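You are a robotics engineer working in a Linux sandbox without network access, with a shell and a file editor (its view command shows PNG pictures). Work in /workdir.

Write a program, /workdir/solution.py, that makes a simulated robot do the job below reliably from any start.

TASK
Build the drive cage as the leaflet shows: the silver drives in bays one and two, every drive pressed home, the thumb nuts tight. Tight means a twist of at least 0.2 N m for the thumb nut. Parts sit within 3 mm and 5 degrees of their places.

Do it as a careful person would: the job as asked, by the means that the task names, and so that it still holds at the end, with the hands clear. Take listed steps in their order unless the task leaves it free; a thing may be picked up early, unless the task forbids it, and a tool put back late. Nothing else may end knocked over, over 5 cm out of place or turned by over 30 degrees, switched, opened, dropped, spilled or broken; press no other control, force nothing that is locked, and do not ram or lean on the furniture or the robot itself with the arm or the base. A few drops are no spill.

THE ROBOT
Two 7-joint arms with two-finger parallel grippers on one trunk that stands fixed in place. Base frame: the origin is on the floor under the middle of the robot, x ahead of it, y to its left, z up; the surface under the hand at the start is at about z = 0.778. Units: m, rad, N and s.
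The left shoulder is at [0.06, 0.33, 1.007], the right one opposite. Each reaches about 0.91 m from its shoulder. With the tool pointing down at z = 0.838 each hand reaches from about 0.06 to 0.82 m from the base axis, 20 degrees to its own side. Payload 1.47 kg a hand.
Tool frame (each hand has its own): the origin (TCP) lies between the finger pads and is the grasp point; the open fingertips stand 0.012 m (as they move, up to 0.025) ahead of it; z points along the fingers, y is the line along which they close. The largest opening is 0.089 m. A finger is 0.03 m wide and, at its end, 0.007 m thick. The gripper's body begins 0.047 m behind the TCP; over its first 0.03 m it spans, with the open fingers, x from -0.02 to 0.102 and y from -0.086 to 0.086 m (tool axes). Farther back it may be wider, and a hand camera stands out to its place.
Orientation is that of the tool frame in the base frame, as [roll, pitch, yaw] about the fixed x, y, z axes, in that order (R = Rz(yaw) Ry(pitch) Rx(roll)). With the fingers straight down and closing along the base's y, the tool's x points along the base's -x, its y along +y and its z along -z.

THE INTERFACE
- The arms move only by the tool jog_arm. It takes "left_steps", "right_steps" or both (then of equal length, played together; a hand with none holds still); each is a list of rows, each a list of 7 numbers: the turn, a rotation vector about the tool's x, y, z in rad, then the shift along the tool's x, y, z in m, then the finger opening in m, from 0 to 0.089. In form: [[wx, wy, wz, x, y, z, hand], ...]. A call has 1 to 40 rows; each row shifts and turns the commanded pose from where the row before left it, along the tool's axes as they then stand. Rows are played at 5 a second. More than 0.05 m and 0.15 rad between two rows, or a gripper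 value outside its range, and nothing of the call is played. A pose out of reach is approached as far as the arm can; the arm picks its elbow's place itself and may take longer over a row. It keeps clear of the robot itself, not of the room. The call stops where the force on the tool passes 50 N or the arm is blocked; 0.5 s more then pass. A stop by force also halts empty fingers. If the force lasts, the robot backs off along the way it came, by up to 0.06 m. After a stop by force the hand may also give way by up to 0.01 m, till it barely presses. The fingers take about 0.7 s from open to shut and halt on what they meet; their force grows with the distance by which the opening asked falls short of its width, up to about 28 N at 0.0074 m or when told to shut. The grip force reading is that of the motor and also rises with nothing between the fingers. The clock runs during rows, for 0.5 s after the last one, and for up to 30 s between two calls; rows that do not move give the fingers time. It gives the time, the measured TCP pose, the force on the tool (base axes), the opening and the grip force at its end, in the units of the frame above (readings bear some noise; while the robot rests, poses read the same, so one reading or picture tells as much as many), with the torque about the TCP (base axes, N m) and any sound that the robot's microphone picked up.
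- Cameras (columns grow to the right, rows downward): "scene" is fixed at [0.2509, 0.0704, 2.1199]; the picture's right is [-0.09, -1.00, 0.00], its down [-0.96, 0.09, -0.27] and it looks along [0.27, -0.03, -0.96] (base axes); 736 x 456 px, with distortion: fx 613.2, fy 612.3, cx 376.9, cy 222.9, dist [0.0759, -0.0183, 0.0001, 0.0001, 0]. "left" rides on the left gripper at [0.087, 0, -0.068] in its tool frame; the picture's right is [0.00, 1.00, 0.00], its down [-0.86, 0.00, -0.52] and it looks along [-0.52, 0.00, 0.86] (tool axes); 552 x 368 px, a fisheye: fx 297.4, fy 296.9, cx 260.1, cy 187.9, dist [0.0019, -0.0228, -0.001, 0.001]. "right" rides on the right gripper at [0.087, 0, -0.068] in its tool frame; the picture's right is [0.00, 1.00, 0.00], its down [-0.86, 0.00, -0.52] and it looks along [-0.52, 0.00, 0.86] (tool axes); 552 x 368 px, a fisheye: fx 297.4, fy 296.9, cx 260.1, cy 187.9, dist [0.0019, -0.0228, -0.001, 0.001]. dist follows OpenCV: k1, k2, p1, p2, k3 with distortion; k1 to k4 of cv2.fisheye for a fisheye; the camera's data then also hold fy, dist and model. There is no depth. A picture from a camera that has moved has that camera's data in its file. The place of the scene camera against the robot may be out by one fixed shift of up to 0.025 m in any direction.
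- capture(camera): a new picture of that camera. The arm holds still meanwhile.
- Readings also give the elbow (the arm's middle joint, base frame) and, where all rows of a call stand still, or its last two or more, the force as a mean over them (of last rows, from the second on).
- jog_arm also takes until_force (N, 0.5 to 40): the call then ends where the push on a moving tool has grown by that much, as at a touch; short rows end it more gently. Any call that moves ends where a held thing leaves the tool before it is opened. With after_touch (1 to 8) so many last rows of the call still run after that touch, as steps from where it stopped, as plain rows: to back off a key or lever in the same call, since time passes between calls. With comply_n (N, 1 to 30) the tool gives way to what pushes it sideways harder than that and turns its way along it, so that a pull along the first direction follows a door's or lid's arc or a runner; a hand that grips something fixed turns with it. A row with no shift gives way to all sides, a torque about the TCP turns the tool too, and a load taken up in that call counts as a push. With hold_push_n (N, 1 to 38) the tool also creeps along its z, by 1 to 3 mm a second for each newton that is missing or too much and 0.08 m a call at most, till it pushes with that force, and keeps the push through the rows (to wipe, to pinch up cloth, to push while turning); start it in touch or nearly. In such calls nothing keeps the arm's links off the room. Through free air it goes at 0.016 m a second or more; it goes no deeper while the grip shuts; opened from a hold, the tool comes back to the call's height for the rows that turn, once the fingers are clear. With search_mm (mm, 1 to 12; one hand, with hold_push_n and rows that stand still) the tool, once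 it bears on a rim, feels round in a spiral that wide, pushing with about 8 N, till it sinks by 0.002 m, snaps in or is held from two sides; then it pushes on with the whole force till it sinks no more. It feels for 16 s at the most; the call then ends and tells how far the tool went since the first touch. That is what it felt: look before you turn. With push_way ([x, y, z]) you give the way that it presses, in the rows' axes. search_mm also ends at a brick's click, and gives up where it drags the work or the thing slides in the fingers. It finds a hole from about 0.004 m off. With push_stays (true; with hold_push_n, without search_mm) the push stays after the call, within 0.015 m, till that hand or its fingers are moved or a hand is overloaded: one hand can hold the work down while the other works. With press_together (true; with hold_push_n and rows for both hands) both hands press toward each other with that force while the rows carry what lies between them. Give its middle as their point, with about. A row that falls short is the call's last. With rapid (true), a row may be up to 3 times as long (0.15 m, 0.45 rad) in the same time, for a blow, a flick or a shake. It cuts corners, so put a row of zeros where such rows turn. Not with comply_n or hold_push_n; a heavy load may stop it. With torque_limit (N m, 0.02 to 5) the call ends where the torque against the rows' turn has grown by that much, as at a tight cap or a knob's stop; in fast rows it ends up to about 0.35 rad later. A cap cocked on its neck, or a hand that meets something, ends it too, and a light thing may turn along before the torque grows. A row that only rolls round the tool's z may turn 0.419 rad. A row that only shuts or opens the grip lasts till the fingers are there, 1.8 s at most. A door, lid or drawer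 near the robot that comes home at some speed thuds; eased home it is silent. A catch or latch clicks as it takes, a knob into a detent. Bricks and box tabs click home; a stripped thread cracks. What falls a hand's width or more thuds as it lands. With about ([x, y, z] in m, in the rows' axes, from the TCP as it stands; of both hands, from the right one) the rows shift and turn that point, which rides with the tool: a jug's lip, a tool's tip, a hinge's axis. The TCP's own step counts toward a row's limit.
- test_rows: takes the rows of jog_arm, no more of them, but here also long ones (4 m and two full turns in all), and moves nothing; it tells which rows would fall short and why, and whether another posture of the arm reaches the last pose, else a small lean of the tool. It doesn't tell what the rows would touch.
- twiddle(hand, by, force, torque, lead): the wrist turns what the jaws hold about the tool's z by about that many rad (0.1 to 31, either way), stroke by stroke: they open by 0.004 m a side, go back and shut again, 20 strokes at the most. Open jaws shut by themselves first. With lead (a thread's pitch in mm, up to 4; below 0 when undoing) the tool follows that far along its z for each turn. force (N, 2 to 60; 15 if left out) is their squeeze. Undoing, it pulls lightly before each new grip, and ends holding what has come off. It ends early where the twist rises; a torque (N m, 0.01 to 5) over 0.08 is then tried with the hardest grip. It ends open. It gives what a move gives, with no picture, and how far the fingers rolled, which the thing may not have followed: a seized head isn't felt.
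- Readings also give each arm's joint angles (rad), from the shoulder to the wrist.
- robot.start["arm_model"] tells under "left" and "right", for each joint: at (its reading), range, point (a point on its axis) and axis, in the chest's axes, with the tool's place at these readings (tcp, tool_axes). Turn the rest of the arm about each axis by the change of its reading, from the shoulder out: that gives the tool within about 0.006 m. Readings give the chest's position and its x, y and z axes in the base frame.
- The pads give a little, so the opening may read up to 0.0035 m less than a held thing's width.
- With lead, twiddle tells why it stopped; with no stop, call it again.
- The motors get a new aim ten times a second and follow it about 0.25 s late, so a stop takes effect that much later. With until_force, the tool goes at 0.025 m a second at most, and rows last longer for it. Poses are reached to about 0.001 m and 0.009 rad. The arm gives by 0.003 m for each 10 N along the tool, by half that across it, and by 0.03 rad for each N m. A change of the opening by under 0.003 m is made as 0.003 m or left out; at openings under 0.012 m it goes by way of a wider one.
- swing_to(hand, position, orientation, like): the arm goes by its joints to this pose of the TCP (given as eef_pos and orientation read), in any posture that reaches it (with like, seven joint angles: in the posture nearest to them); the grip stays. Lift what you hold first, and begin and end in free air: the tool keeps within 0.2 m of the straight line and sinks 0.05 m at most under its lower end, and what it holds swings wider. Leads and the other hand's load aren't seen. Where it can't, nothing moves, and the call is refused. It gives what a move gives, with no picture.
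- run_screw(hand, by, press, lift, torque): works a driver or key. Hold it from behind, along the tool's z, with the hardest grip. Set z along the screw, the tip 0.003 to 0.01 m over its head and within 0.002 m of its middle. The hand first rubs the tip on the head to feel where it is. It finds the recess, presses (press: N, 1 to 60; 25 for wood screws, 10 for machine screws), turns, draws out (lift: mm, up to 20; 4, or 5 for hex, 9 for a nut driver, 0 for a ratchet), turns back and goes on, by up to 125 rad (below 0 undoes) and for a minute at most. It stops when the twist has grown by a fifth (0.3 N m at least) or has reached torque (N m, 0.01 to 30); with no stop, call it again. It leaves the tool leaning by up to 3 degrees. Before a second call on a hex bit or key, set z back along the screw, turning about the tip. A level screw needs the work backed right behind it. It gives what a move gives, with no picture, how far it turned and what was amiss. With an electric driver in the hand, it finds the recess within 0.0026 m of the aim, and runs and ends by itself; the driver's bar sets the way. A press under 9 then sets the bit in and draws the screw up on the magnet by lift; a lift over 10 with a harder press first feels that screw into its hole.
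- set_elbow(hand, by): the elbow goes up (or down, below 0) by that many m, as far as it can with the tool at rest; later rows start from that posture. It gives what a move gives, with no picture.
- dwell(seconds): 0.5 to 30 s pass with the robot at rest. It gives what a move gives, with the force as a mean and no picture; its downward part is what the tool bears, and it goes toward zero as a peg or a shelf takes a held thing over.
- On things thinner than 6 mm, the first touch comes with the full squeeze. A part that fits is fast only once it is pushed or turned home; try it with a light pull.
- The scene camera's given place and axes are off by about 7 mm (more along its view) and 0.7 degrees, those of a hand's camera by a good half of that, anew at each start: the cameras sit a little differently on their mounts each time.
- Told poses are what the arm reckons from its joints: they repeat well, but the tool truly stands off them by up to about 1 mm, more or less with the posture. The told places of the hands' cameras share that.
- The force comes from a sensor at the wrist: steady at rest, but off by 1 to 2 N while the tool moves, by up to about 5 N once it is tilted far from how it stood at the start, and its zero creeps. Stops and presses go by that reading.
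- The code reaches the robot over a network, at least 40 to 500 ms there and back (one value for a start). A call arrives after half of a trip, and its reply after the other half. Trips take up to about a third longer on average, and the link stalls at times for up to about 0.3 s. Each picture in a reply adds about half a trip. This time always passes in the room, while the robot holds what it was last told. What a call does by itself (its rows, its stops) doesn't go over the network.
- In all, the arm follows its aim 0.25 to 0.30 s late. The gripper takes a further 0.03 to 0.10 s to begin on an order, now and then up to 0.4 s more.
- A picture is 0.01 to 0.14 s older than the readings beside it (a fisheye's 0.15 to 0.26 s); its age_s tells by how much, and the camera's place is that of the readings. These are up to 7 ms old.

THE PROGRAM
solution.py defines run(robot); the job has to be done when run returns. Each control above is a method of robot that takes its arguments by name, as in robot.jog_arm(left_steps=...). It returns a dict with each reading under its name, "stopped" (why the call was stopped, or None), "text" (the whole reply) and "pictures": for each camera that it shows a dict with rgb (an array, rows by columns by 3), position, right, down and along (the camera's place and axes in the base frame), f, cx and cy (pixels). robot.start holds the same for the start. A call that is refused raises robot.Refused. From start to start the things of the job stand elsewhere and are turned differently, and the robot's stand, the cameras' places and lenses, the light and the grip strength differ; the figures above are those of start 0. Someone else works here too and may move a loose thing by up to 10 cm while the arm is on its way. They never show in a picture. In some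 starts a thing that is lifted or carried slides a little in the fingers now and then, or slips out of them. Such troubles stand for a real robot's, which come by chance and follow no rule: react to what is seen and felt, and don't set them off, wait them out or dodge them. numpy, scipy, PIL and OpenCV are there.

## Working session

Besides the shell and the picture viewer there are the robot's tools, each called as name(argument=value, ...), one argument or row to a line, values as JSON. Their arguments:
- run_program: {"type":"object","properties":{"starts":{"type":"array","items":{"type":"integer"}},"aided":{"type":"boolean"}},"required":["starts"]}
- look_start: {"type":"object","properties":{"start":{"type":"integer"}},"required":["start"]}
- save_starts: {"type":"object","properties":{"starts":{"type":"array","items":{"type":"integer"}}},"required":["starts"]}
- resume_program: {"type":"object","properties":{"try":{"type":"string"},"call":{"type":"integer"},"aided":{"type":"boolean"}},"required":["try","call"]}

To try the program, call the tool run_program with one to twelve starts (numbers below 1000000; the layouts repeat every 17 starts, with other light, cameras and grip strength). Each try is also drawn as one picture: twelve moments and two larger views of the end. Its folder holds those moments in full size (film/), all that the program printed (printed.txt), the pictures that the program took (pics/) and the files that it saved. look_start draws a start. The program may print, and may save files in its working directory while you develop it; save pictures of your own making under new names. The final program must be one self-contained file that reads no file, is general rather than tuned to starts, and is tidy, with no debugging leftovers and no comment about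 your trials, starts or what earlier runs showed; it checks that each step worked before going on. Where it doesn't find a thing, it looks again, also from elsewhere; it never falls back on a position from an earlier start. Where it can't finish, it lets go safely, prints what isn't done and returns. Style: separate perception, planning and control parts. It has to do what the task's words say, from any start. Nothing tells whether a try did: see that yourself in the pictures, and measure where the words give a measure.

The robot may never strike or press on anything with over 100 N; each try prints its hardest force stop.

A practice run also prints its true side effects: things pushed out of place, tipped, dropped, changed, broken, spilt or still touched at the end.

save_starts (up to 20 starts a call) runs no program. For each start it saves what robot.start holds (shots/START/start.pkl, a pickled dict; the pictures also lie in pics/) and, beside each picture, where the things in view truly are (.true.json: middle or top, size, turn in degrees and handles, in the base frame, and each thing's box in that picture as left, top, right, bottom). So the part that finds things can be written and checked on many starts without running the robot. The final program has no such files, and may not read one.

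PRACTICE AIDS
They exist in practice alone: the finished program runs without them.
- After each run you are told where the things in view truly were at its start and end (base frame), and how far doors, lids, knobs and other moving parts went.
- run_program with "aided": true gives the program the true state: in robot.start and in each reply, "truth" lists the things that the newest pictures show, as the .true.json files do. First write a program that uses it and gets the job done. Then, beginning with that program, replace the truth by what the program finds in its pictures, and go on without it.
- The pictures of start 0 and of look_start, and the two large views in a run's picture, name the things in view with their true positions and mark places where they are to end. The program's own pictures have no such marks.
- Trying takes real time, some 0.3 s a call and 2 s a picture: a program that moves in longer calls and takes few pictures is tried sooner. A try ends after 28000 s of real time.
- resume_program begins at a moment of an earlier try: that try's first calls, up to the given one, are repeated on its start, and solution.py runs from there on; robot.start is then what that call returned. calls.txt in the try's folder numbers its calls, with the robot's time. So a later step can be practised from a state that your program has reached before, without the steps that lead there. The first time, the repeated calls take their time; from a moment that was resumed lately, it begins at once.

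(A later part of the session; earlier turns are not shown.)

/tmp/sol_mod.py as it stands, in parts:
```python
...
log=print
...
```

run_program(
  starts=[0,1,2,3,4,5,6,7,8,9],
  aided=true,
)

```text
start 0: the program ran to its end; ended at 1155 s after 390 calls; force stops 0; side effects: none; picture: runs/028_start0/film.png
truly, at the start (base frame, m): cage floor middle [0.62, 0.027, 0.843], turned 172.0 degrees; backplane middle [0.755, 0.01, 0.793], turned -90.0 degrees; grooved wall middle [0.704, -0.195, 0.837], turned -90.0 degrees; grooved wall middle [0.756, -0.195, 0.837], turned 90.0 degrees; divider middle [0.59, 0.335, 0.822], turned -90.0 degrees; divider middle [0.59, 0.299, 0.822], turned -90.0 degrees; divider middle [0.59, 0.263, 0.822], turned -90.0 degrees; divider middle [0.59, 0.227, 0.822], turned -90.0 degrees; divider middle [0.59, 0.191, 0.822], turned -90.0 degrees; divider middle [0.59, 0.155, 0.822], turned -90.0 degrees; cage cover middle [0.597, -0.173, 0.792], turned -89.0 degrees; flash drive middle [0.715, 0.199, 0.832], turned -90.0 degrees; flash drive middle [0.715, 0.337, 0.832], turned -90.0 degrees; disk drive middle [0.715, 0.153, 0.832], turned -90.0 degrees; disk drive middle [0.715, 0.245, 0.832], turned -90.0 degrees; disk drive middle [0.715, 0.291, 0.832], turned -90.0 degrees
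truly, at the end (base frame, m): cage floor middle [0.421, 0.09, 0.843], turned -90.0 degrees; backplane middle [0.421, 0.09, 0.793], turned -90.0 degrees; grooved wall middle [0.463, 0.091, 0.839], turned 90.0 degrees; grooved wall middle [0.378, 0.091, 0.839], turned -90.0 degrees; divider middle [0.59, 0.335, 0.822], turned -90.0 degrees; divider middle [0.525, 0.139, 0.796], turned 16.0 degrees; divider middle [0.421, 0.081, 0.838], turned -90.0 degrees; divider middle [0.42, 0.101, 0.838], turned -90.0 degrees; divider middle [0.421, 0.121, 0.838], turned -90.0 degrees; divider middle [0.421, 0.141, 0.838], turned -90.0 degrees; cage cover middle [0.597, -0.173, 0.792], turned -89.0 degrees; flash drive middle [0.715, 0.199, 0.832], turned -90.0 degrees; flash drive middle [0.715, 0.337, 0.832], turned -90.0 degrees; disk drive middle [0.715, 0.153, 0.832], turned -90.0 degrees; disk drive middle [0.715, 0.245, 0.832], turned -90.0 degrees; disk drive middle [0.715, 0.291, 0.832], turned -90.0 degrees
Trying again: the wall does not sit at its height.
Trying again: the wall is not where it was.
Trying again: the divider was let fall as a test.
Trying again: the divider was let fall as a test.
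Trying again: neither hand can take the divider where it lies.
Trying again: neither hand can take the divider where it lies.
Trying again: neither hand can take the divider where it lies.
Trying again: neither hand can take the divider where it lies.
Trying again: neither hand can take the divider where it lies.
EXC <run_path>.Trouble: no further try is left

start 1: the program ran to its end; ended at 278 s after 86 calls; force stops 0; side effects: none; picture: runs/028_start1/film.png
truly, at the start (base frame, m): cage floor middle [0.381, -0.001, 0.843], turned -98.0 degrees; backplane middle [0.657, 0.013, 0.793], turned -91.0 degrees; grooved wall middle [0.604, -0.195, 0.837], turned -90.0 degrees; grooved wall middle [0.656, -0.195, 0.837], turned 90.0 degrees; divider middle [0.49, 0.335, 0.822], turned -90.0 degrees; divider middle [0.49, 0.299, 0.822], turned -90.0 degrees; divider middle [0.49, 0.263, 0.822], turned -90.0 degrees; divider middle [0.49, 0.227, 0.822], turned -90.0 degrees; divider middle [0.49, 0.191, 0.822], turned -90.0 degrees; divider middle [0.49, 0.155, 0.822], turned -90.0 degrees; cage cover middle [0.405, -0.255, 0.792], turned -157.0 degrees; flash drive middle [0.615, 0.199, 0.832], turned -90.0 degrees; flash drive middle [0.615, 0.337, 0.832], turned -90.0 degrees; disk drive middle [0.615, 0.153, 0.832], turned -90.0 degrees; disk drive middle [0.615, 0.245, 0.832], turned -90.0 degrees; disk drive middle [0.615, 0.291, 0.832], turned -90.0 degrees
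truly, at the end (base frame, m): cage floor middle [0.381, -0.001, 0.843], turned -98.0 degrees; backplane middle [0.553, 0.0, 0.783], turned -98.0 degrees; grooved wall middle [0.604, -0.195, 0.837], turned -90.0 degrees; grooved wall middle [0.656, -0.195, 0.837], turned 90.0 degrees; divider middle [0.49, 0.335, 0.822], turned -90.0 degrees; divider middle [0.49, 0.299, 0.822], turned -90.0 degrees; divider middle [0.49, 0.263, 0.822], turned -90.0 degrees; divider middle [0.49, 0.227, 0.822], turned -90.0 degrees; divider middle [0.49, 0.191, 0.822], turned -90.0 degrees; divider middle [0.49, 0.155, 0.822], turned -90.0 degrees; cage cover middle [0.405, -0.255, 0.792], turned -157.0 degrees; flash drive middle [0.615, 0.199, 0.832], turned -90.0 degrees; flash drive middle [0.615, 0.337, 0.832], turned -90.0 degrees; disk drive middle [0.615, 0.153, 0.832], turned -90.0 degrees; disk drive middle [0.615, 0.245, 0.832], turned -90.0 degrees; disk drive middle [0.615, 0.291, 0.832], turned -90.0 degrees
Trying again: the backplane was let fall as a test.
Trying again: neither hand can take the backplane where it lies.
Trying again: neither hand can take the backplane where it lies.
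Trying again: neither hand can take the backplane where it lies.
Trying again: neither hand can take the backplane where it lies.
Trying again: neither hand can take the backplane where it lies.
EXC <run_path>.Trouble: no further try is left

start 2: the program ran to its end; ended at 733 s after 188 calls; force stops 0; side effects: none; picture: runs/028_start2/film.png
truly, at the start (base frame, m): cage floor middle [0.547, 0.038, 0.843], turned -90.0 degrees; backplane middle [0.662, 0.052, 0.793], turned -87.0 degrees; grooved wall middle [0.604, -0.145, 0.837], turned -90.0 degrees; grooved wall middle [0.656, -0.145, 0.837], turned 90.0 degrees; divider middle [0.49, 0.385, 0.822], turned -90.0 degrees; divider middle [0.49, 0.349, 0.822], turned -90.0 degrees; divider middle [0.49, 0.313, 0.822], turned -90.0 degrees; divider middle [0.49, 0.277, 0.822], turned -90.0 degrees; divider middle [0.49, 0.241, 0.822], turned -90.0 degrees; divider middle [0.49, 0.205, 0.822], turned -90.0 degrees; cage cover middle [0.481, -0.18, 0.792], turned -97.0 degrees; flash drive middle [0.615, 0.249, 0.832], turned -90.0 degrees; flash drive middle [0.615, 0.387, 0.832], turned -90.0 degrees; disk drive middle [0.615, 0.203, 0.832], turned -90.0 degrees; disk drive middle [0.615, 0.295, 0.832], turned -90.0 degrees; disk drive middle [0.615, 0.341, 0.832], turned -90.0 degrees
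truly, at the end (base frame, m): cage floor middle [0.331, 0.135, 0.843], turned -90.0 degrees; backplane middle [0.331, 0.135, 0.793], turned -89.0 degrees; grooved wall middle [0.373, 0.135, 0.839], turned 91.0 degrees; grooved wall middle [0.358, -0.049, 0.794], turned -171.0 degrees; divider middle [0.49, 0.385, 0.822], turned -90.0 degrees; divider middle [0.49, 0.349, 0.822], turned -90.0 degrees; divider middle [0.49, 0.313, 0.822], turned -90.0 degrees; divider middle [0.49, 0.277, 0.822], turned -90.0 degrees; divider middle [0.49, 0.241, 0.822], turned -90.0 degrees; divider middle [0.49, 0.205, 0.822], turned -90.0 degrees; cage cover middle [0.481, -0.18, 0.792], turned -97.0 degrees; flash drive middle [0.615, 0.249, 0.832], turned -90.0 degrees; flash drive middle [0.615, 0.387, 0.832], turned -90.0 degrees; disk drive middle [0.615, 0.203, 0.832], turned -90.0 degrees; disk drive middle [0.615, 0.295, 0.832], turned -90.0 degrees; disk drive middle [0.615, 0.341, 0.832], turned -90.0 degrees
Trying again: the wall was let fall as a test.
Trying again: the right hand finds no free way.
Trying again: the right hand finds no free way.
Trying again: the right hand finds no free way.
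Trying again: the right hand finds no free way.
Trying again: the right hand finds no free way.
EXC <run_path>.Trouble: no further try is left

start 3: the program ran to its end; ended at 1416 s after 484 calls; force stops 1, the hardest at 50 N; side effects: dc drive3 is still touched; picture: runs/028_start3/film.png
truly, at the start (base frame, m): cage floor middle [0.612, -0.056, 0.843], turned 91.0 degrees; backplane middle [0.755, -0.04, 0.793], turned -90.0 degrees; grooved wall middle [0.704, -0.245, 0.837], turned -90.0 degrees; grooved wall middle [0.756, -0.245, 0.837], turned 90.0 degrees; divider middle [0.59, 0.285, 0.822], turned -90.0 degrees; divider middle [0.59, 0.249, 0.822], turned -90.0 degrees; divider middle [0.59, 0.213, 0.822], turned -90.0 degrees; divider middle [0.59, 0.177, 0.822], turned -90.0 degrees; divider middle [0.59, 0.141, 0.822], turned -90.0 degrees; divider middle [0.59, 0.105, 0.822], turned -90.0 degrees; cage cover middle [0.627, -0.441, 0.792], turned -149.0 degrees; flash drive middle [0.715, 0.149, 0.832], turned -90.0 degrees; flash drive middle [0.715, 0.287, 0.832], turned -90.0 degrees; disk drive middle [0.715, 0.103, 0.832], turned -90.0 degrees; disk drive middle [0.715, 0.195, 0.832], turned -90.0 degrees; disk drive middle [0.715, 0.241, 0.832], turned -90.0 degrees
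truly, at the end (base frame, m): cage floor middle [0.422, 0.001, 0.843], turned -87.0 degrees; backplane middle [0.422, 0.001, 0.793], turned -87.0 degrees; grooved wall middle [0.465, 0.003, 0.839], turned 93.0 degrees; grooved wall middle [0.38, -0.002, 0.839], turned -87.0 degrees; divider middle [0.426, -0.049, 0.838], turned -87.0 degrees; divider middle [0.424, -0.029, 0.838], turned -87.0 degrees; divider middle [0.423, -0.009, 0.838], turned -87.0 degrees; divider middle [0.422, 0.011, 0.838], turned -87.0 degrees; divider middle [0.42, 0.051, 0.838], turned 93.0 degrees; cage cover middle [0.627, -0.441, 0.792], turned -149.0 degrees; flash drive middle [0.421, 0.041, 0.843], turned -86.0 degrees; flash drive middle [0.422, 0.021, 0.843], turned -87.0 degrees; disk drive middle [0.702, 0.136, 0.816], turned 59.0 degrees; disk drive middle [0.715, 0.194, 0.832], turned -90.0 degrees; disk drive middle [0.715, 0.241, 0.832], turned -90.0 degrees; thumb nut middle [0.582, -0.253, 0.785], turned 129.0 degrees
Trying again: the divider was let fall as a test.
Trying again: the divider was missed by the fingers.
Trying again: the black drive was let fall as a test.
Trying again: the left hand finds no free way.
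Trying again: the left hand finds no free way.
Trying again: the left hand finds no free way.
Trying again: the left hand finds no free way.
Trying again: the left hand finds no free way.
EXC <run_path>.Trouble: no further try is left

start 4: the program ran to its end; ended at 720 s after 195 calls; force stops 0; side effects: dc wall1 is still touched; picture: runs/028_start4/film.png
truly, at the start (base frame, m): cage floor middle [0.506, 0.078, 0.843], turned 6.0 degrees; backplane middle [0.66, 0.049, 0.793], turned -79.0 degrees; grooved wall middle [0.604, -0.145, 0.837], turned -90.0 degrees; grooved wall middle [0.656, -0.145, 0.837], turned 90.0 degrees; divider middle [0.49, 0.385, 0.822], turned -90.0 degrees; divider middle [0.49, 0.349, 0.822], turned -90.0 degrees; divider middle [0.49, 0.313, 0.822], turned -90.0 degrees; divider middle [0.49, 0.277, 0.822], turned -90.0 degrees; divider middle [0.49, 0.241, 0.822], turned -90.0 degrees; divider middle [0.49, 0.205, 0.822], turned -90.0 degrees; cage cover middle [0.504, -0.192, 0.792], turned -81.0 degrees; flash drive middle [0.615, 0.249, 0.832], turned -90.0 degrees; flash drive middle [0.615, 0.387, 0.832], turned -90.0 degrees; disk drive middle [0.615, 0.203, 0.832], turned -90.0 degrees; disk drive middle [0.615, 0.295, 0.832], turned -90.0 degrees; disk drive middle [0.615, 0.341, 0.832], turned -90.0 degrees
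truly, at the end (base frame, m): cage floor middle [0.364, 0.012, 0.843], turned -89.0 degrees; backplane middle [0.364, 0.012, 0.793], turned -89.0 degrees; grooved wall middle [0.405, 0.011, 0.989], turned 90.0 degrees; grooved wall middle [0.656, -0.145, 0.837], turned 90.0 degrees; divider middle [0.49, 0.385, 0.822], turned -90.0 degrees; divider middle [0.49, 0.349, 0.822], turned -90.0 degrees; divider middle [0.49, 0.313, 0.822], turned -90.0 degrees; divider middle [0.49, 0.277, 0.822], turned -90.0 degrees; divider middle [0.49, 0.241, 0.822], turned -90.0 degrees; divider middle [0.49, 0.205, 0.822], turned -90.0 degrees; cage cover middle [0.504, -0.192, 0.792], turned -81.0 degrees; flash drive middle [0.615, 0.249, 0.832], turned -90.0 degrees; flash drive middle [0.615, 0.387, 0.832], turned -90.0 degrees; disk drive middle [0.615, 0.203, 0.832], turned -90.0 degrees; disk drive middle [0.615, 0.295, 0.832], turned -90.0 degrees; disk drive middle [0.615, 0.341, 0.832], turned -90.0 degrees
Trying again: the floor was let fall as a test.
Trying again: the wall was let fall as a test.
Trying again: jog_arm was refused: row 22 steps farther than a row can; nothing moved.
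Trying again: jog_arm was refused: row 22 steps farther than a row can; nothing moved.
Trying again: jog_arm was refused: row 22 steps farther than a row can; nothing moved.
Trying again: jog_arm was refused: row 22 steps farther than a row can; nothing moved.
Trying again: jog_arm was refused: row 22 steps farther than a row can; nothing moved.
EXC <run_path>.Trouble: no further try is left

start 5: the program ran to its end; ended at 581 s after 195 calls; force stops 0; side effects: dc divider6 is still touched; picture: runs/028_start5/film.png
truly, at the start (base frame, m): cage floor middle [0.446, 0.1, 0.843], turned 171.0 degrees; backplane middle [0.712, 0.097, 0.793], turned -95.0 degrees; grooved wall middle [0.654, -0.095, 0.837], turned -90.0 degrees; grooved wall middle [0.706, -0.095, 0.837], turned 90.0 degrees; divider middle [0.54, 0.435, 0.822], turned -90.0 degrees; divider middle [0.54, 0.399, 0.822], turned -90.0 degrees; divider middle [0.54, 0.363, 0.822], turned -90.0 degrees; divider middle [0.54, 0.327, 0.822], turned -90.0 degrees; divider middle [0.54, 0.291, 0.822], turned -90.0 degrees; divider middle [0.54, 0.255, 0.822], turned -90.0 degrees; cage cover middle [0.472, -0.083, 0.792], turned -98.0 degrees; flash drive middle [0.665, 0.299, 0.832], turned -90.0 degrees; flash drive middle [0.665, 0.437, 0.832], turned -90.0 degrees; disk drive middle [0.665, 0.253, 0.832], turned -90.0 degrees; disk drive middle [0.665, 0.345, 0.832], turned -90.0 degrees; disk drive middle [0.665, 0.391, 0.832], turned -90.0 degrees
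truly, at the end (base frame, m): cage floor middle [0.362, 0.136, 0.843], turned -89.0 degrees; backplane middle [0.362, 0.136, 0.793], turned -89.0 degrees; grooved wall middle [0.404, 0.136, 0.839], turned 91.0 degrees; grooved wall middle [0.319, 0.135, 0.839], turned -89.0 degrees; divider middle [0.54, 0.435, 0.822], turned -90.0 degrees; divider middle [0.54, 0.399, 0.822], turned -90.0 degrees; divider middle [0.54, 0.363, 0.822], turned -90.0 degrees; divider middle [0.54, 0.327, 0.822], turned -90.0 degrees; divider middle [0.54, 0.291, 0.822], turned -90.0 degrees; divider middle [0.3, -0.148, 0.868], turned -117.0 degrees; cage cover middle [0.472, -0.083, 0.792], turned -98.0 degrees; flash drive middle [0.665, 0.299, 0.832], turned -90.0 degrees; flash drive middle [0.665, 0.437, 0.832], turned -90.0 degrees; disk drive middle [0.665, 0.253, 0.832], turned -90.0 degrees; disk drive middle [0.665, 0.345, 0.832], turned -90.0 degrees; disk drive middle [0.665, 0.391, 0.832], turned -90.0 degrees
Trying again: the divider was let fall as a test.
Trying again: the right hand finds no free way.
Trying again: the right hand finds no free way.
Trying again: the right hand finds no free way.
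Trying again: the right hand finds no free way.
Trying again: the right hand finds no free way.
EXC <run_path>.Trouble: no further try is left

start 6: the program ran to its end; ended at 504 s after 172 calls; force stops 0; side effects: none; picture: runs/028_start6/film.png
truly, at the start (base frame, m): cage floor middle [0.39, 0.059, 0.843], turned 96.0 degrees; backplane middle [0.655, 0.06, 0.793], turned -90.0 degrees; grooved wall middle [0.604, -0.145, 0.837], turned -90.0 degrees; grooved wall middle [0.656, -0.145, 0.837], turned 90.0 degrees; divider middle [0.49, 0.385, 0.822], turned -90.0 degrees; divider middle [0.49, 0.349, 0.822], turned -90.0 degrees; divider middle [0.49, 0.313, 0.822], turned -90.0 degrees; divider middle [0.49, 0.277, 0.822], turned -90.0 degrees; divider middle [0.49, 0.241, 0.822], turned -90.0 degrees; divider middle [0.49, 0.205, 0.822], turned -90.0 degrees; cage cover middle [0.426, -0.133, 0.792], turned -2.0 degrees; flash drive middle [0.615, 0.249, 0.832], turned -90.0 degrees; flash drive middle [0.615, 0.387, 0.832], turned -90.0 degrees; disk drive middle [0.615, 0.203, 0.832], turned -90.0 degrees; disk drive middle [0.615, 0.295, 0.832], turned -90.0 degrees; disk drive middle [0.615, 0.341, 0.832], turned -90.0 degrees
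truly, at the end (base frame, m): cage floor middle [0.42, 0.046, 0.843], turned -90.0 degrees; backplane middle [0.42, 0.046, 0.793], turned -90.0 degrees; grooved wall middle [0.461, 0.045, 0.839], turned 90.0 degrees; grooved wall middle [0.379, 0.05, 0.946], turned -90.0 degrees; divider middle [0.49, 0.385, 0.822], turned -90.0 degrees; divider middle [0.49, 0.349, 0.822], turned -90.0 degrees; divider middle [0.49, 0.313, 0.822], turned -90.0 degrees; divider middle [0.49, 0.277, 0.822], turned -90.0 degrees; divider middle [0.49, 0.241, 0.822], turned -90.0 degrees; divider middle [0.49, 0.205, 0.822], turned -90.0 degrees; cage cover middle [0.426, -0.133, 0.792], turned -2.0 degrees; flash drive middle [0.615, 0.249, 0.832], turned -90.0 degrees; flash drive middle [0.615, 0.387, 0.832], turned -90.0 degrees; disk drive middle [0.615, 0.203, 0.832], turned -90.0 degrees; disk drive middle [0.615, 0.295, 0.832], turned -90.0 degrees; disk drive middle [0.615, 0.341, 0.832], turned -90.0 degrees
Trying again: the wall is not in its guides.
Trying again: the right hand finds no free way.
Trying again: the right hand finds no free way.
Trying again: the right hand finds no free way.
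Trying again: the right hand finds no free way.
Trying again: the right hand finds no free way.
EXC <run_path>.Trouble: no further try is left

start 7: the program ran to its end; ended at 460 s after 132 calls; force stops 0; side effects: none; picture: runs/028_start7/film.png
truly, at the start (base frame, m): cage floor middle [0.469, 0.056, 0.843], turned 4.0 degrees; backplane middle [0.652, 0.024, 0.793], turned -85.0 degrees; grooved wall middle [0.604, -0.195, 0.837], turned -90.0 degrees; grooved wall middle [0.656, -0.195, 0.837], turned 90.0 degrees; divider middle [0.49, 0.335, 0.822], turned -90.0 degrees; divider middle [0.49, 0.299, 0.822], turned -90.0 degrees; divider middle [0.49, 0.263, 0.822], turned -90.0 degrees; divider middle [0.49, 0.227, 0.822], turned -90.0 degrees; divider middle [0.49, 0.191, 0.822], turned -90.0 degrees; divider middle [0.49, 0.155, 0.822], turned -90.0 degrees; cage cover middle [0.353, -0.216, 0.792], turned 133.0 degrees; flash drive middle [0.615, 0.199, 0.832], turned -90.0 degrees; flash drive middle [0.615, 0.337, 0.832], turned -90.0 degrees; disk drive middle [0.615, 0.153, 0.832], turned -90.0 degrees; disk drive middle [0.615, 0.245, 0.832], turned -90.0 degrees; disk drive middle [0.615, 0.291, 0.832], turned -90.0 degrees
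truly, at the end (base frame, m): cage floor middle [0.332, 0.179, 0.843], turned -90.0 degrees; backplane middle [0.652, 0.023, 0.793], turned -85.0 degrees; grooved wall middle [0.604, -0.195, 0.837], turned -90.0 degrees; grooved wall middle [0.656, -0.195, 0.837], turned 90.0 degrees; divider middle [0.49, 0.335, 0.822], turned -90.0 degrees; divider middle [0.49, 0.299, 0.822], turned -90.0 degrees; divider middle [0.49, 0.263, 0.822], turned -90.0 degrees; divider middle [0.49, 0.227, 0.822], turned -90.0 degrees; divider middle [0.49, 0.191, 0.822], turned -90.0 degrees; divider middle [0.49, 0.155, 0.822], turned -90.0 degrees; cage cover middle [0.353, -0.216, 0.792], turned 133.0 degrees; flash drive middle [0.615, 0.199, 0.832], turned -90.0 degrees; flash drive middle [0.615, 0.337, 0.832], turned -90.0 degrees; disk drive middle [0.615, 0.153, 0.832], turned -90.0 degrees; disk drive middle [0.615, 0.245, 0.832], turned -90.0 degrees; disk drive middle [0.615, 0.291, 0.832], turned -90.0 degrees
Trying again: the floor slipped out of the left hand.
Trying again: the backplane was let fall as a test.
Trying again: neither hand can take the backplane where it lies.
Trying again: neither hand can take the backplane where it lies.
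Trying again: neither hand can take the backplane where it lies.
Trying again: neither hand can take the backplane where it lies.
Trying again: neither hand can take the backplane where it lies.
EXC <run_path>.Trouble: no further try is left

start 8: the program ran to its end; ended at 880 s after 328 calls; force stops 0; side effects: none; picture: runs/028_start8/film.png
truly, at the start (base frame, m): cage floor middle [0.488, 0.025, 0.843], turned -71.0 degrees; backplane middle [0.655, 0.003, 0.793], turned -92.0 degrees; grooved wall middle [0.604, -0.195, 0.837], turned -90.0 degrees; grooved wall middle [0.656, -0.195, 0.837], turned 90.0 degrees; divider middle [0.49, 0.335, 0.822], turned -90.0 degrees; divider middle [0.49, 0.299, 0.822], turned -90.0 degrees; divider middle [0.49, 0.263, 0.822], turned -90.0 degrees; divider middle [0.49, 0.227, 0.822], turned -90.0 degrees; divider middle [0.49, 0.191, 0.822], turned -90.0 degrees; divider middle [0.49, 0.155, 0.822], turned -90.0 degrees; cage cover middle [0.346, -0.16, 0.792], turned 8.0 degrees; flash drive middle [0.615, 0.199, 0.832], turned -90.0 degrees; flash drive middle [0.615, 0.337, 0.832], turned -90.0 degrees; disk drive middle [0.615, 0.153, 0.832], turned -90.0 degrees; disk drive middle [0.615, 0.245, 0.832], turned -90.0 degrees; disk drive middle [0.615, 0.291, 0.832], turned -90.0 degrees
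truly, at the end (base frame, m): cage floor middle [0.332, 0.03, 0.843], turned -89.0 degrees; backplane middle [0.332, 0.029, 0.793], turned -89.0 degrees; grooved wall middle [0.375, 0.031, 0.839], turned 91.0 degrees; grooved wall middle [0.29, 0.029, 0.839], turned -89.0 degrees; divider middle [0.49, 0.335, 0.822], turned -90.0 degrees; divider middle [0.299, 0.216, 0.779], turned 90.0 degrees; divider middle [0.334, 0.021, 0.838], turned -89.0 degrees; divider middle [0.332, 0.04, 0.838], turned -89.0 degrees; divider middle [0.332, 0.06, 0.838], turned -89.0 degrees; divider middle [0.331, 0.081, 0.838], turned 91.0 degrees; cage cover middle [0.346, -0.16, 0.792], turned 8.0 degrees; flash drive middle [0.615, 0.199, 0.832], turned -90.0 degrees; flash drive middle [0.615, 0.337, 0.832], turned -90.0 degrees; disk drive middle [0.615, 0.153, 0.832], turned -90.0 degrees; disk drive middle [0.615, 0.245, 0.832], turned -90.0 degrees; disk drive middle [0.615, 0.291, 0.832], turned -90.0 degrees
Trying again: the divider was let fall as a test.
Trying again: the divider was let fall as a test.
Trying again: the left hand finds no free way.
Trying again: the left hand finds no free way.
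Trying again: the left hand finds no free way.
Trying again: the left hand finds no free way.
Trying again: the left hand finds no free way.
EXC <run_path>.Trouble: no further try is left

start 9: the program ran to its end; ended at 1658 s after 479 calls; force stops 0; side effects: none; picture: runs/028_start9/film.png
truly, at the start (base frame, m): cage floor middle [0.523, 0.045, 0.843], turned 170.0 degrees; backplane middle [0.662, 0.045, 0.793], turned -88.0 degrees; grooved wall middle [0.604, -0.145, 0.837], turned -90.0 degrees; grooved wall middle [0.656, -0.145, 0.837], turned 90.0 degrees; divider middle [0.49, 0.385, 0.822], turned -90.0 degrees; divider middle [0.49, 0.349, 0.822], turned -90.0 degrees; divider middle [0.49, 0.313, 0.822], turned -90.0 degrees; divider middle [0.49, 0.277, 0.822], turned -90.0 degrees; divider middle [0.49, 0.241, 0.822], turned -90.0 degrees; divider middle [0.49, 0.205, 0.822], turned -90.0 degrees; cage cover middle [0.438, -0.196, 0.792], turned 78.0 degrees; flash drive middle [0.615, 0.249, 0.832], turned -90.0 degrees; flash drive middle [0.615, 0.387, 0.832], turned -90.0 degrees; disk drive middle [0.615, 0.203, 0.832], turned -90.0 degrees; disk drive middle [0.615, 0.295, 0.832], turned -90.0 degrees; disk drive middle [0.615, 0.341, 0.832], turned -90.0 degrees
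truly, at the end (base frame, m): cage floor middle [0.464, 0.029, 0.843], turned -92.0 degrees; backplane middle [0.464, 0.029, 0.793], turned -91.0 degrees; grooved wall middle [0.507, 0.029, 0.839], turned 88.0 degrees; grooved wall middle [0.421, 0.031, 0.839], turned -92.0 degrees; divider middle [0.463, -0.02, 0.838], turned -92.0 degrees; divider middle [0.464, 0.0, 0.838], turned -91.0 degrees; divider middle [0.463, 0.02, 0.838], turned -92.0 degrees; divider middle [0.465, 0.04, 0.838], turned -91.0 degrees; divider middle [0.465, 0.06, 0.838], turned -92.0 degrees; divider middle [0.466, 0.08, 0.838], turned -92.0 degrees; cage cover middle [0.438, -0.196, 0.792], turned 78.0 degrees; flash drive middle [0.601, 0.266, 0.853], turned -89.0 degrees; flash drive middle [0.615, 0.387, 0.832], turned -90.0 degrees; disk drive middle [0.615, 0.203, 0.832], turned -90.0 degrees; disk drive middle [0.615, 0.297, 0.832], turned -90.0 degrees; disk drive middle [0.615, 0.341, 0.832], turned -90.0 degrees
Trying again: the wall does not sit at its height.
Trying again: the wall was let fall as a test.
Trying again: the divider was let fall as a test.
Trying again: the silver drive was let fall as a test.
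Trying again: the left hand finds no free way.
Trying again: the left hand finds no free way.
Trying again: the left hand finds no free way.
Trying again: the left hand finds no free way.
Trying again: the left hand finds no free way.
EXC <run_path>.Trouble: no further try is left
```

```bash
cd /workdir; cat > dev/ev.sh <<'E'
#!/bin/bash
# events of runs: dev/ev.sh 028 [starts]
p=$1; shift
for r in $( [ $# -gt 0 ] && for s in "$@"; do echo runs/${p}_start$s; done || ls -d runs/${p}_start*); do echo "== $r $(tail -1 $r/log.txt)"
grep -E "TEST DROP|TROUBLE|FOUND|HAND OVER|STOP|  search |  hint |True$|heard: [^s]" $r/log.txt | grep -v "enter .*True$" | sed -E 's/ yaw / y/g; s/ tilt / t/g; s/\.[0-9]\b//g; s/array//g; s/[ ]+/ /g; s/ [0-9]+s\]/]/; s/.(middle|truth).,//g' | uniq -f1 | cut -c1-170; done
E
chmod +x dev/ev.sh; dev/ev.sh 028
```

```text
== runs/028_start0 [390 1155s] real 1020 cpu 158
[135] TROUBLE the wall does not sit at its height
[144] hint wall (381,94,114) y-90 t6 0.31
[144] search 216 (200,-106,73) y163 t91 0.58 113
[144] FOUND wall (200,-106,73) y163 t91 ( ([232, -61, 72]),  (([379., 86., 168.]), -90, 5))
[146] TROUBLE the wall is not where it was
[150] heard: thud
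[187] hint wall (378,90,4) y-89 t0 0.44
[187] search 216 (272,-11,71) y7 t89 0.12 3024
[187] search 2256 (278,-229,-1) y90 t36 0.14 2213
[187] search 4608 (83,-268,68) y-148 t0 0.14 593
[187] search 0 (263,-17,71) y-12 t88 0.04 2843
[187] FOUND wall (378,90,4) y-89 t0 ( ([377, 90, 59]),  (([378., 91., 61.]), -90, 0))
[250] TEST DROP divider 10 22 (590,134,137) y89 t0
[251] TROUBLE the divider was let fall as a test
[255] hint divider (584,126,134) y89 t0 0.00
[255] search 216 (384,-73,0) y0 t0 0.00 0
[255] search 2256 (384,-73,0) y0 t0 0.00 0
[255] search 4608 (384,-73,4) y0 t0 0.00 0
[255] search 6300 (384,-73,4) y0 t0 0.00 0
[280] hint divider (420,103,39) y-88 t0 0.18
[280] search 216 (592,118,3) y-84 t89 0.68 1595
[280] FOUND divider (592,118,3) y-84 t89 ( ([593, 78. , 3]),  (([593., 77., 1.]), -82, 90))
[280] PART divider left (593,78,19) y91 t179 76 88 True
[287] HAND OVER (600,11,101) y90 t135 (600,-31,121) y-0 t135
[352] TEST DROP divider 15 41 (548,155,48) y89 t0
[353] TROUBLE the divider was let fall as a test
[390] hint divider (589,298,4) y90 t1 0.16
[390] search 216 (517,180,5) y37 t91 0.24 1087
[390] search 2256 (558,150,33) y21 t116 0.34 1544
[390] search 4608 (513,177,19) y16 t89 0.41 1532
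[390] search 8820 (558,150,33) y21 t116 0.33 1543
[390] FOUND divider (513,177,19) y16 t89 ( ([525. , 139, 19]),  (([525., 139., 18.]), 16, 90))
[390] TROUBLE neither hand can take the divider where it lies
== runs/028_start1 [86 278s] real 271 cpu 42
[49] TEST DROP backplane 7 33 (551,-0,43) y-97 t0
[50] TROUBLE the backplane was let fall as a test
[86] hint backplane (-8,-1,-5) y-2 t9 0.25
[86] search 216 (552,-0,0) y82 t179 0.73 1036
[86] FOUND backplane (552,-0,0) y82 t179 ( ([552, -0, -4]),  (([553., 0., 5.]), -98, 0))
[86] TROUBLE neither hand can take the backplane where it lies
== runs/028_start2 [188 733s] real 729 cpu 201
[116] TEST DROP wall 53 59 (289,49,151) y-89 t0
[118] TROUBLE the wall was let fall as a test
[122] hint wall (289,97,151) y-89 t0 0.00
[122] search 216 (89,-102,0) y0 t0 0.00 0
[122] search 2256 (89,-102,0) y0 t0 0.00 0
[122] search 4608 (89,-102,4) y0 t0 0.00 0
[122] search 7560 (89,-102,4) y0 t0 0.00 0
[133] TROUBLE the right hand finds no free way
[135] hint wall (289,97,151) y-89 t0 0.00
[135] search 216 (89,-102,0) y0 t0 0.00 0
[135] search 2256 (89,-102,0) y0 t0 0.00 0
[135] search 4608 (89,-102,4) y0 t0 0.00 0
[135] search 7560 (89,-102,4) y0 t0 0.00 0
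[146] TROUBLE the right hand finds no free way
[148] hint wall (289,97,151) y-89 t0 0.00
[148] search 216 (89,-102,0) y0 t0 0.00 0
[148] search 2256 (89,-102,0) y0 t0 0.00 0
[148] search 4608 (89,-102,4) y0 t0 0.00 0
[148] search 7560 (89,-102,4) y0 t0 0.00 0
[159] TROUBLE the right hand finds no free way
[161] hint wall (289,97,151) y-89 t0 0.00
[161] search 216 (89,-102,0) y0 t0 0.00 0
[161] search 2256 (89,-102,0) y0 t0 0.00 0
[161] search 4608 (89,-102,4) y0 t0 0.00 0
[161] search 7560 (89,-102,4) y0 t0 0.00 0
[173] TROUBLE the right hand finds no free way
[175] hint wall (289,97,151) y-89 t0 0.00
[175] search 216 (89,-102,0) y0 t0 0.00 0
[175] search 2256 (89,-102,0) y0 t0 0.00 0
[175] search 4608 (89,-102,4) y0 t0 0.00 0
[175] search 7560 (89,-102,4) y0 t0 0.00 0
[188] TROUBLE the right hand finds no free way
== runs/028_start3 [484 1415s] real 1181 cpu 100
[144] TEST DROP divider 7 26 (542,68,48) y-88 t0
[145] TROUBLE the divider was let fall as a test
[184] hint divider (589,102,3) y90 t1 0.14
[184] search 216 (549,69,1) y-18 t90 0.78 2017
[184] FOUND divider (549,69,1) y35 t90 ( ([550, 29, 1]),  (([550., 30., 1.]), 92, 90))
[184] PART divider left (550,29,17) y-88 t180 76 88 True
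[189] STOP stopped in row 1 (left hand): the force on the tool passed its limit at 50 N (the readings are from after the 
[191] TROUBLE the divider was missed by the fingers
[228] hint divider (420,52,19) y-86 t1 0.13
[228] search 216 (566,1,1) y-93 t90 0.75 2181
[228] FOUND divider (566,1,1) y-93 t90 ( ([568, -38, 1]),  (([568., -38., 1.]), -89, 90))
[228] PART divider left (568,-38,17) y92 t180 76 88 True
[235] HAND OVER (600,-38,101) y90 t135 (600,-81,121) y-180 t135
[448] TEST DROP black drive 3 42 (684,109,56) y-89 t0
[449] TROUBLE the black drive was let fall as a test
[477] hint black drive (420,20,21) y-87 t10 0.28
[477] search 216 (828,251,103) y56 t171 0.17 222
[477] search 2256 (815,55,-3) y1 t19 0.42 378
[477] search 4608 (703,84,35) y-127 t88 0.49 883
[477] search 3780 (703,84,35) y-127 t88 0.49 883
[477] FOUND black drive (703,84,35) y-127 t88 ( ([703, 134, 36]),  (([703., 136., 37.]), 38, 90))
[484] HAND OVER (600,-40,99) y-90 t135 (600,-88,128) y180 t135
[484] TROUBLE the left hand finds no free way
[484] HAND OVER (600,-40,99) y-90 t135 (600,-88,128) y180 t135
[484] TROUBLE the left hand finds no free way
[484] HAND OVER (600,-40,99) y-90 t135 (600,-88,128) y180 t135
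[484] TROUBLE the left hand finds no free way
[484] HAND OVER (600,-40,99) y-90 t135 (600,-88,128) y180 t135
[484] TROUBLE the left hand finds no free way
[484] HAND OVER (600,-40,99) y-90 t135 (600,-88,128) y180 t135
[484] TROUBLE the left hand finds no free way
== runs/028_start4 [195 718s] real 632 cpu 111
[47] TEST DROP floor 16 32 (405,51,24) y-12 t0
[48] TROUBLE the floor was let fall as a test
[87] hint floor (6,-1,1) y0 t2 0.06
[87] search 31 (411,54,-0) y-4 t0 0.49 3503
[87] FOUND floor (411,54,-0) y-4 t0 ( ([411, 54, 65. ]),  (([411., 54., 65.]), -4, 0))
[138] TEST DROP wall 48 53 (480,11,152) y89 t0
[140] heard: thud
[140] TROUBLE the wall was let fall as a test
[145] hint wall (433,10,151) y90 t0 0.00
[145] search 216 (233,-189,0) y0 t0 0.00 0
[145] search 2256 (233,-189,0) y0 t0 0.00 0
[145] search 4608 (233,-189,4) y0 t0 0.00 0
[145] search 6300 (233,-189,4) y0 t0 0.00 0
[169] hint wall (406,11,17) y89 t0 0.13
[169] search 216 (514,9,8) y99 t89 0.49 1551
[169] search 2256 (514,9,8) y99 t89 0.49 1551
[169] search 4608 (514,9,8) y99 t89 0.49 1551
[169] search 6300 (514,9,8) y99 t89 0.49 1551
[169] FOUND wall (514,9,6) y99 t90 ( ([569, 18, 6]),  (([569., 18., 6.]), 99, 90))
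[169] PART wall left (555,16,35) y-170 t180 30 33 True
[173] at [-0 0 0] True
[176] HAND OVER (546,74,111) y106 t155 (553,18,107) y-180 t115
[191] TROUBLE jog_arm was refused: row 22 steps farther than a row can; nothing moved
== runs/028_start5 [195 581s] real 499 cpu 53
[144] TEST DROP divider 9 23 (461,186,48) y90 t0
[145] TROUBLE the divider was let fall as a test
[178] hint divider (360,187,34) y-89 t1 0.16
[178] search 216 (463,184,1) y70 t89 0.81 1352
[178] FOUND divider (463,184,1) y72 t90 ( ([463, 144. , 1]),  (([463., 144., 1.]), 90, 90))
[178] PART divider left (500,144,16) y0 t180 80 89 True
[181] at [-0 0 3] True
[184] HAND OVER (337,-139,80) y-0 t127 (315,-181,117) y-0 t127
[195] TROUBLE the right hand finds no free way
== runs/028_start6 [172 504s] real 492 cpu 78
[130] TROUBLE the wall is not in its guides
[134] hint wall (378,50,114) y-90 t0 0.00
[134] search 216 (178,-149,0) y0 t0 0.00 0
[134] search 2256 (178,-149,0) y0 t0 0.00 0
[134] search 4608 (178,-149,4) y0 t0 0.00 0
[134] search 7560 (178,-149,4) y0 t0 0.00 0
[164] TROUBLE the right hand finds no free way
== runs/028_start7 [132 460s] real 394 cpu 50
[49] STOP stopped in row 11 (left hand): the held thing left the tool; the commanded pose is now the measured one
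[49] TROUBLE the floor slipped out of the left hand
[52] hint floor (420,82,77) y-16 t0 0.00
[52] search 31 (220,-118,0) y-76 t0 0.00 0
[80] hint floor (421,81,76) y-16 t0 0.06
[80] search 31 (452,64,0) y-3 t0 0.69 3195
[80] FOUND floor (452,64,0) y-3 t0 ( ([452, 64, 65. ]),  (([453., 66., 65.]), -3, 0))
[102] TEST DROP backplane 2 44 (651,22,41) y-85 t0
[103] TROUBLE the backplane was let fall as a test
[132] hint backplane (320,184,11) y-89 t8 0.10
[132] search 216 (760,9,15) y87 t177 0.76 200
[132] FOUND backplane (760,9,15) y87 t177 ( ([760, 9, 10]),  (([652., 23., 15.]), -85, 0))
[132] TROUBLE neither hand can take the backplane where it lies
== runs/028_start8 [328 880s] real 804 cpu 88
[103] STOP stopped in row 40 (right hand): it sank and bears again, or is held from two sides; the commanded pose is now 
[103] search 115 [-0 -1] t axes: [[1, 0, -0.0001], [0, 1, -0.0001], [0.0001, 0.0001, 1]] stopped in row 40 (right hand): it sank and bears again, or is held from two side
[150] TEST DROP divider 14 20 (411,80,137) y91 t0
[151] heard: thud
[151] TROUBLE the divider was let fall as a test
[155] hint divider (370,81,136) y91 t0 0.00
[155] search 216 (170,-118,0) y0 t0 0.00 0
[155] search 2256 (170,-118,0) y0 t0 0.00 0
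[155] search 4608 (170,-118,4) y0 t0 0.00 0
[155] search 8820 (170,-118,4) y0 t0 0.00 0
[183] hint divider (331,81,23) y-89 t1 0.18
[183] search 216 (450,40,2) y36 t90 0.84 1609
[183] FOUND divider (450,40,1) y37 t90 ( ([490, 40, 1]),  (([491., 41., 1.]), 86, 90))
[183] PART divider left (490,40,17) y-178 t180 76 88 True
[189] HAND OVER (500,11,101) y90 t135 (500,-31,121) y-180 t135
[303] TEST DROP divider 16 53 (294,249,48) y90 t0
[304] TROUBLE the divider was let fall as a test
[320] TROUBLE the left hand finds no free way
== runs/028_start9 [479 1657s] real 1542 cpu 325
[110] TROUBLE the wall does not sit at its height
[115] hint wall (504,27,119) y88 t0 0.00
[115] search 216 (304,-172,0) y0 t0 0.00 0
[115] search 2256 (304,-172,0) y0 t0 0.00 0
[115] search 4608 (304,-172,4) y0 t0 0.00 0
[115] search 6300 (304,-172,4) y0 t0 0.00 0
[137] hint wall (505,28,5) y88 t0 0.45
[137] search 216 (506,10,4) y90 t1 0.26 1960
[137] search 2256 (501,25,6) y-96 t6 0.26 1927
[137] search 4608 (505,9,5) y90 t1 0.28 2054
[137] search 6300 (629,-65,90) y177 t91 0.17 1859
[137] FOUND wall (505,28,5) y88 t0 ( ([505, 28, 60]),  (([505., 29., 61.]), 88, 0))
[149] TEST DROP wall 13 65 (636,-144,151) y89 t0
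[150] heard: thud
[150] TROUBLE the wall was let fall as a test
[154] hint wall (595,-144,150) y89 t0 0.00
[154] search 216 (395,-344,0) y0 t0 0.00 0
[154] search 2256 (395,-344,0) y0 t0 0.00 0
[154] search 4608 (395,-344,4) y0 t0 0.00 0
[154] search 2520 (395,-344,4) y0 t0 0.00 0
[170] hint wall (657,-145,6) y89 t0 0.19
[170] search 216 (461,-51,6) y179 t94 0.23 421
[170] search 2256 (669,-151,114) y-89 t173 0.21 1187
[170] search 4608 (646,-144,24) y89 t0 0.47 1285
[170] search 2520 (646,-144,24) y89 t0 0.47 1285
[170] FOUND wall (646,-144,24) y89 t0 ( ([ 645, -144, 79]),  (([ 645., -144., 79.]), 90, 0))
[205] TEST DROP divider 10 25 (564,89,48) y88 t0
[206] TROUBLE the divider was let fall as a test
[239] hint divider (465,81,23) y-92 t1 0.16
[239] search 216 (563,99,1) y143 t89 0.74 1515
[239] FOUND divider (563,99,1) y142 t90 ( ([562, 59, 1]),  (([562., 59., 1.]), 89, 90))
[239] PART divider left (599,58,16) y-0 t180 80 89 True
[242] at [ 0 -0 2] True
[245] HAND OVER (337,10,150) y-0 t135 (300,-31,171) y-0 t135
[417] TEST DROP silver drive 41 56 (595,225,187) y-90 t0
[419] heard: thud
[419] TROUBLE the silver drive was let fall as a test
[423] hint silver drive (566,189,186) y-90 t0 0.00
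[423] search 216 (366,-10,0) y0 t0 0.00 0
[423] search 2256 (366,-10,0) y0 t0 0.00 0
[423] search 4608 (366,-10,4) y0 t0 0.00 0
[423] search 6300 (366,-10,4) y0 t0 0.00 0
[431] TROUBLE the left hand finds no free way
[434] hint silver drive (566,189,186) y-90 t0 0.00
[434] search 216 (366,-10,0) y0 t0 0.00 0
[434] search 2256 (366,-10,0) y0 t0 0.00 0
[434] search 4608 (366,-10,4) y0 t0 0.00 0
[434] search 6300 (366,-10,4) y0 t0 0.00 0
[442] TROUBLE the left hand finds no free way
[445] hint silver drive (566,189,186) y-90 t0 0.00
[445] search 216 (366,-10,0) y0 t0 0.00 0
[445] search 2256 (366,-10,0) y0 t0 0.00 0
[445] search 4608 (366,-10,4) y0 t0 0.00 0
[445] search 6300 (366,-10,4) y0 t0 0.00 0
[453] TROUBLE the left hand finds no free way
[456] hint silver drive (566,189,186) y-90 t0 0.00
[456] search 216 (366,-10,0) y0 t0 0.00 0
[456] search 2256 (366,-10,0) y0 t0 0.00 0
[456] search 4608 (366,-10,4) y0 t0 0.00 0
[456] search 6300 (366,-10,4) y0 t0 0.00 0
[466] TROUBLE the left hand finds no free way
[469] hint silver drive (566,189,186) y-90 t0 0.00
[469] search 216 (366,-10,0) y0 t0 0.00 0
[469] search 2256 (366,-10,0) y0 t0 0.00 0
[469] search 4608 (366,-10,4) y0 t0 0.00 0
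[469] search 6300 (366,-10,4) y0 t0 0.00 0
[479] TROUBLE the left hand finds no free way
```

```bash
cd /workdir && for s in 0 2 3 4 5 6 8 9; do echo == $s; grep -E "enter wall|lower wall|  search [0-9.]+ \[" runs/028_start$s/log.txt | cut -c1-130; done; grep -A22 "PART wall" runs/028_start6/log.txt | tail -19 | cut -c1-150
```

```text
== 0
[98 259s]   enter wall 121.0 [0.04 0.06] [ 0.3  0.4 -0.7] False
[99 265s]   lower wall 6.3 [2.7 1.1 0.1] []
[126 336s]   enter wall 121.1 [-0.53  0.48] [ 0.   0.6 -1. ] False
[127 337s]   lower wall 119.5 [ 0.2 -0.1  0. ] []
== 2
[95 238s]   enter wall 123.5 [ 0.46 -0.2 ] [ 0.   0.2 -0.7] False
[96 243s]   lower wall 5.8 [ 0.1  0.2 -0.8] []
== 3
[98 277s]   enter wall 122.3 [0.05 0.34] [-0.2  0.4 -1.3] False
[99 282s]   lower wall 7.4 [-0.1  0.3 -1.2] []
[126 352s]   enter wall 121.8 [-0.58  0.04] [-0.6  0.7 -1.4] False
[127 357s]   lower wall 7.4 [-0.5  0.6 -1.2] []
== 4
== 5
[96 252s]   enter wall 122.6 [0.59 0.02] [ 0.3  0.1 -0.9] False
[97 258s]   lower wall 5.2 [ 2.5  1.5 -0.1] []
[126 344s]   enter wall 123.8 [0.04 0.12] [-0.2  0.5 -0.8] False
[127 350s]   lower wall 7.1 [-0.8  0.3  0.5] []
== 6
[95 244s]   enter wall 122.5 [ 1.3 -0. ] [ 0.  -0.1 -0.9] False
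[96 246s]   lower wall 118.0 [-0.1 -0.2  0.3] []
[125 337s]   enter wall 123.0 [-0.29  0.1 ] [ 0.1  0.1 -0.9] False
[126 338s]   lower wall 115.1 [ 0.2  1.7 -1.4] []
== 8
[102 240s]   enter wall 129.3 [0.84 0.71] [ 0.5 -0.1  0.2] True
[103 250s]   search 115.0 [-0.3 -1.9] t axes: [[1.0, 0.0, -0.0001], [0.0, 1.0, -0.0001], [0.0001, 0.0001, 1.0]] stopped in row 40 
[104 255s]   lower wall 7.4 [ 0.3  0.3 -1.2] []
[132 338s]   enter wall 123.0 [-0.49 -0.29] [ 0.  -0.3 -0.8] False
[133 343s]   lower wall 6.3 [ 0.  -1.3  2.9] []
== 9
[101 259s]   enter wall 123.7 [-1.1  0.8] [ 1.6  2.3 -2.6] False
[102 261s]   lower wall 117.7 [ 1.   1.3 -0.6] []
[187 655s]   enter wall 122.5 [0.36 0.97] [-0.3 -0.4 -1.1] False
[188 661s]   lower wall 6.6 [-1.  -0.4  2.7] []
[115 316s]   grip wall 7.2 [-1.1  0.   0.1]
[118 331s]   move right (379.7,46.2,239.4) yaw 89.3 tilt 179.9 50 rows 9.7s err 0.9 [ 0.4  0.1  0.5  1.8 -0.   1.3 -0.7]
[120 331s]   held [0.51 0.58] [-1.3 -0.6  0.3  0.   0.1 -0.4] [-0.1  1.   0.1  0.1  0.   0.1] [ 0.5  0.3 -1.2 -0.   0.1 -0.1]
[120 331s]   line up [-1.3  0.8 17.5  0.  -0.3 -0.4]
[123 333s]   held [0.56 0.58] [-0.8  0.  -0.1  0.  -0.3  0.1] [ 0.1  0.   0.1  0.  -0.   0.1] [ 0.4 -0.1 -1.2 -0.1  0.1 -0.1]
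[123 333s]   line up [-1.4 -0.6 -0.8 -0.1  0.1  0.2]
[125 337s]   enter wall 123.0 [-0.29  0.1 ] [ 0.1  0.1 -0.9] False
[126 338s]   lower wall 115.1 [ 0.2  1.7 -1.4] []
[130 342s]   seat 0.28 314 [ -0.5   1.7 109.9   0.3  -0.3  -0.2]
[130 342s] TROUBLE the wall is not in its guides
[133 352s]   move left (340.0,340.0,290.0) yaw 0.0 tilt 180.0 31 rows 3.0s err 1.6 [-0.4 -0.7  0.3  2.3  0.2  1.5 -0.2]
[134 357s]   move right (340.0,-340.0,290.0) yaw 0.0 tilt 180.0 19 rows 2.0s err 2.4 [-0.1 -0.7  0.   2.3  0.   1.5 -0.1]
[134 357s] LOCATE wall (378.6,50.4,114.7) yaw -90.2 tilt 0.6 0
[134 357s]   hint wall (378.6,50.4,114.7) yaw -90.2 tilt 0.6 0.00
[134 357s]   search 216 (178.6,-149.6,0.0) yaw 0.0 tilt 0.0 0.00 0
[134 357s]   search 2256 (178.6,-149.6,0.0) yaw 0.0 tilt 0.0 0.00 0
[134 357s]   search 4608 (178.6,-149.6,4.0) yaw 0.0 tilt 0.0 0.00 0
[134 357s]   search 7560 (178.6,-149.6,4.0) yaw 0.0 tilt 0.0 0.00 0
[135 393s]   move left (540.9,90.4,229.1) yaw -69.1 tilt 131.0 24 rows 13.0s err 0.5 [-0.1  0.6  0.4  1.2  0.5  1.8 -1.1]
```

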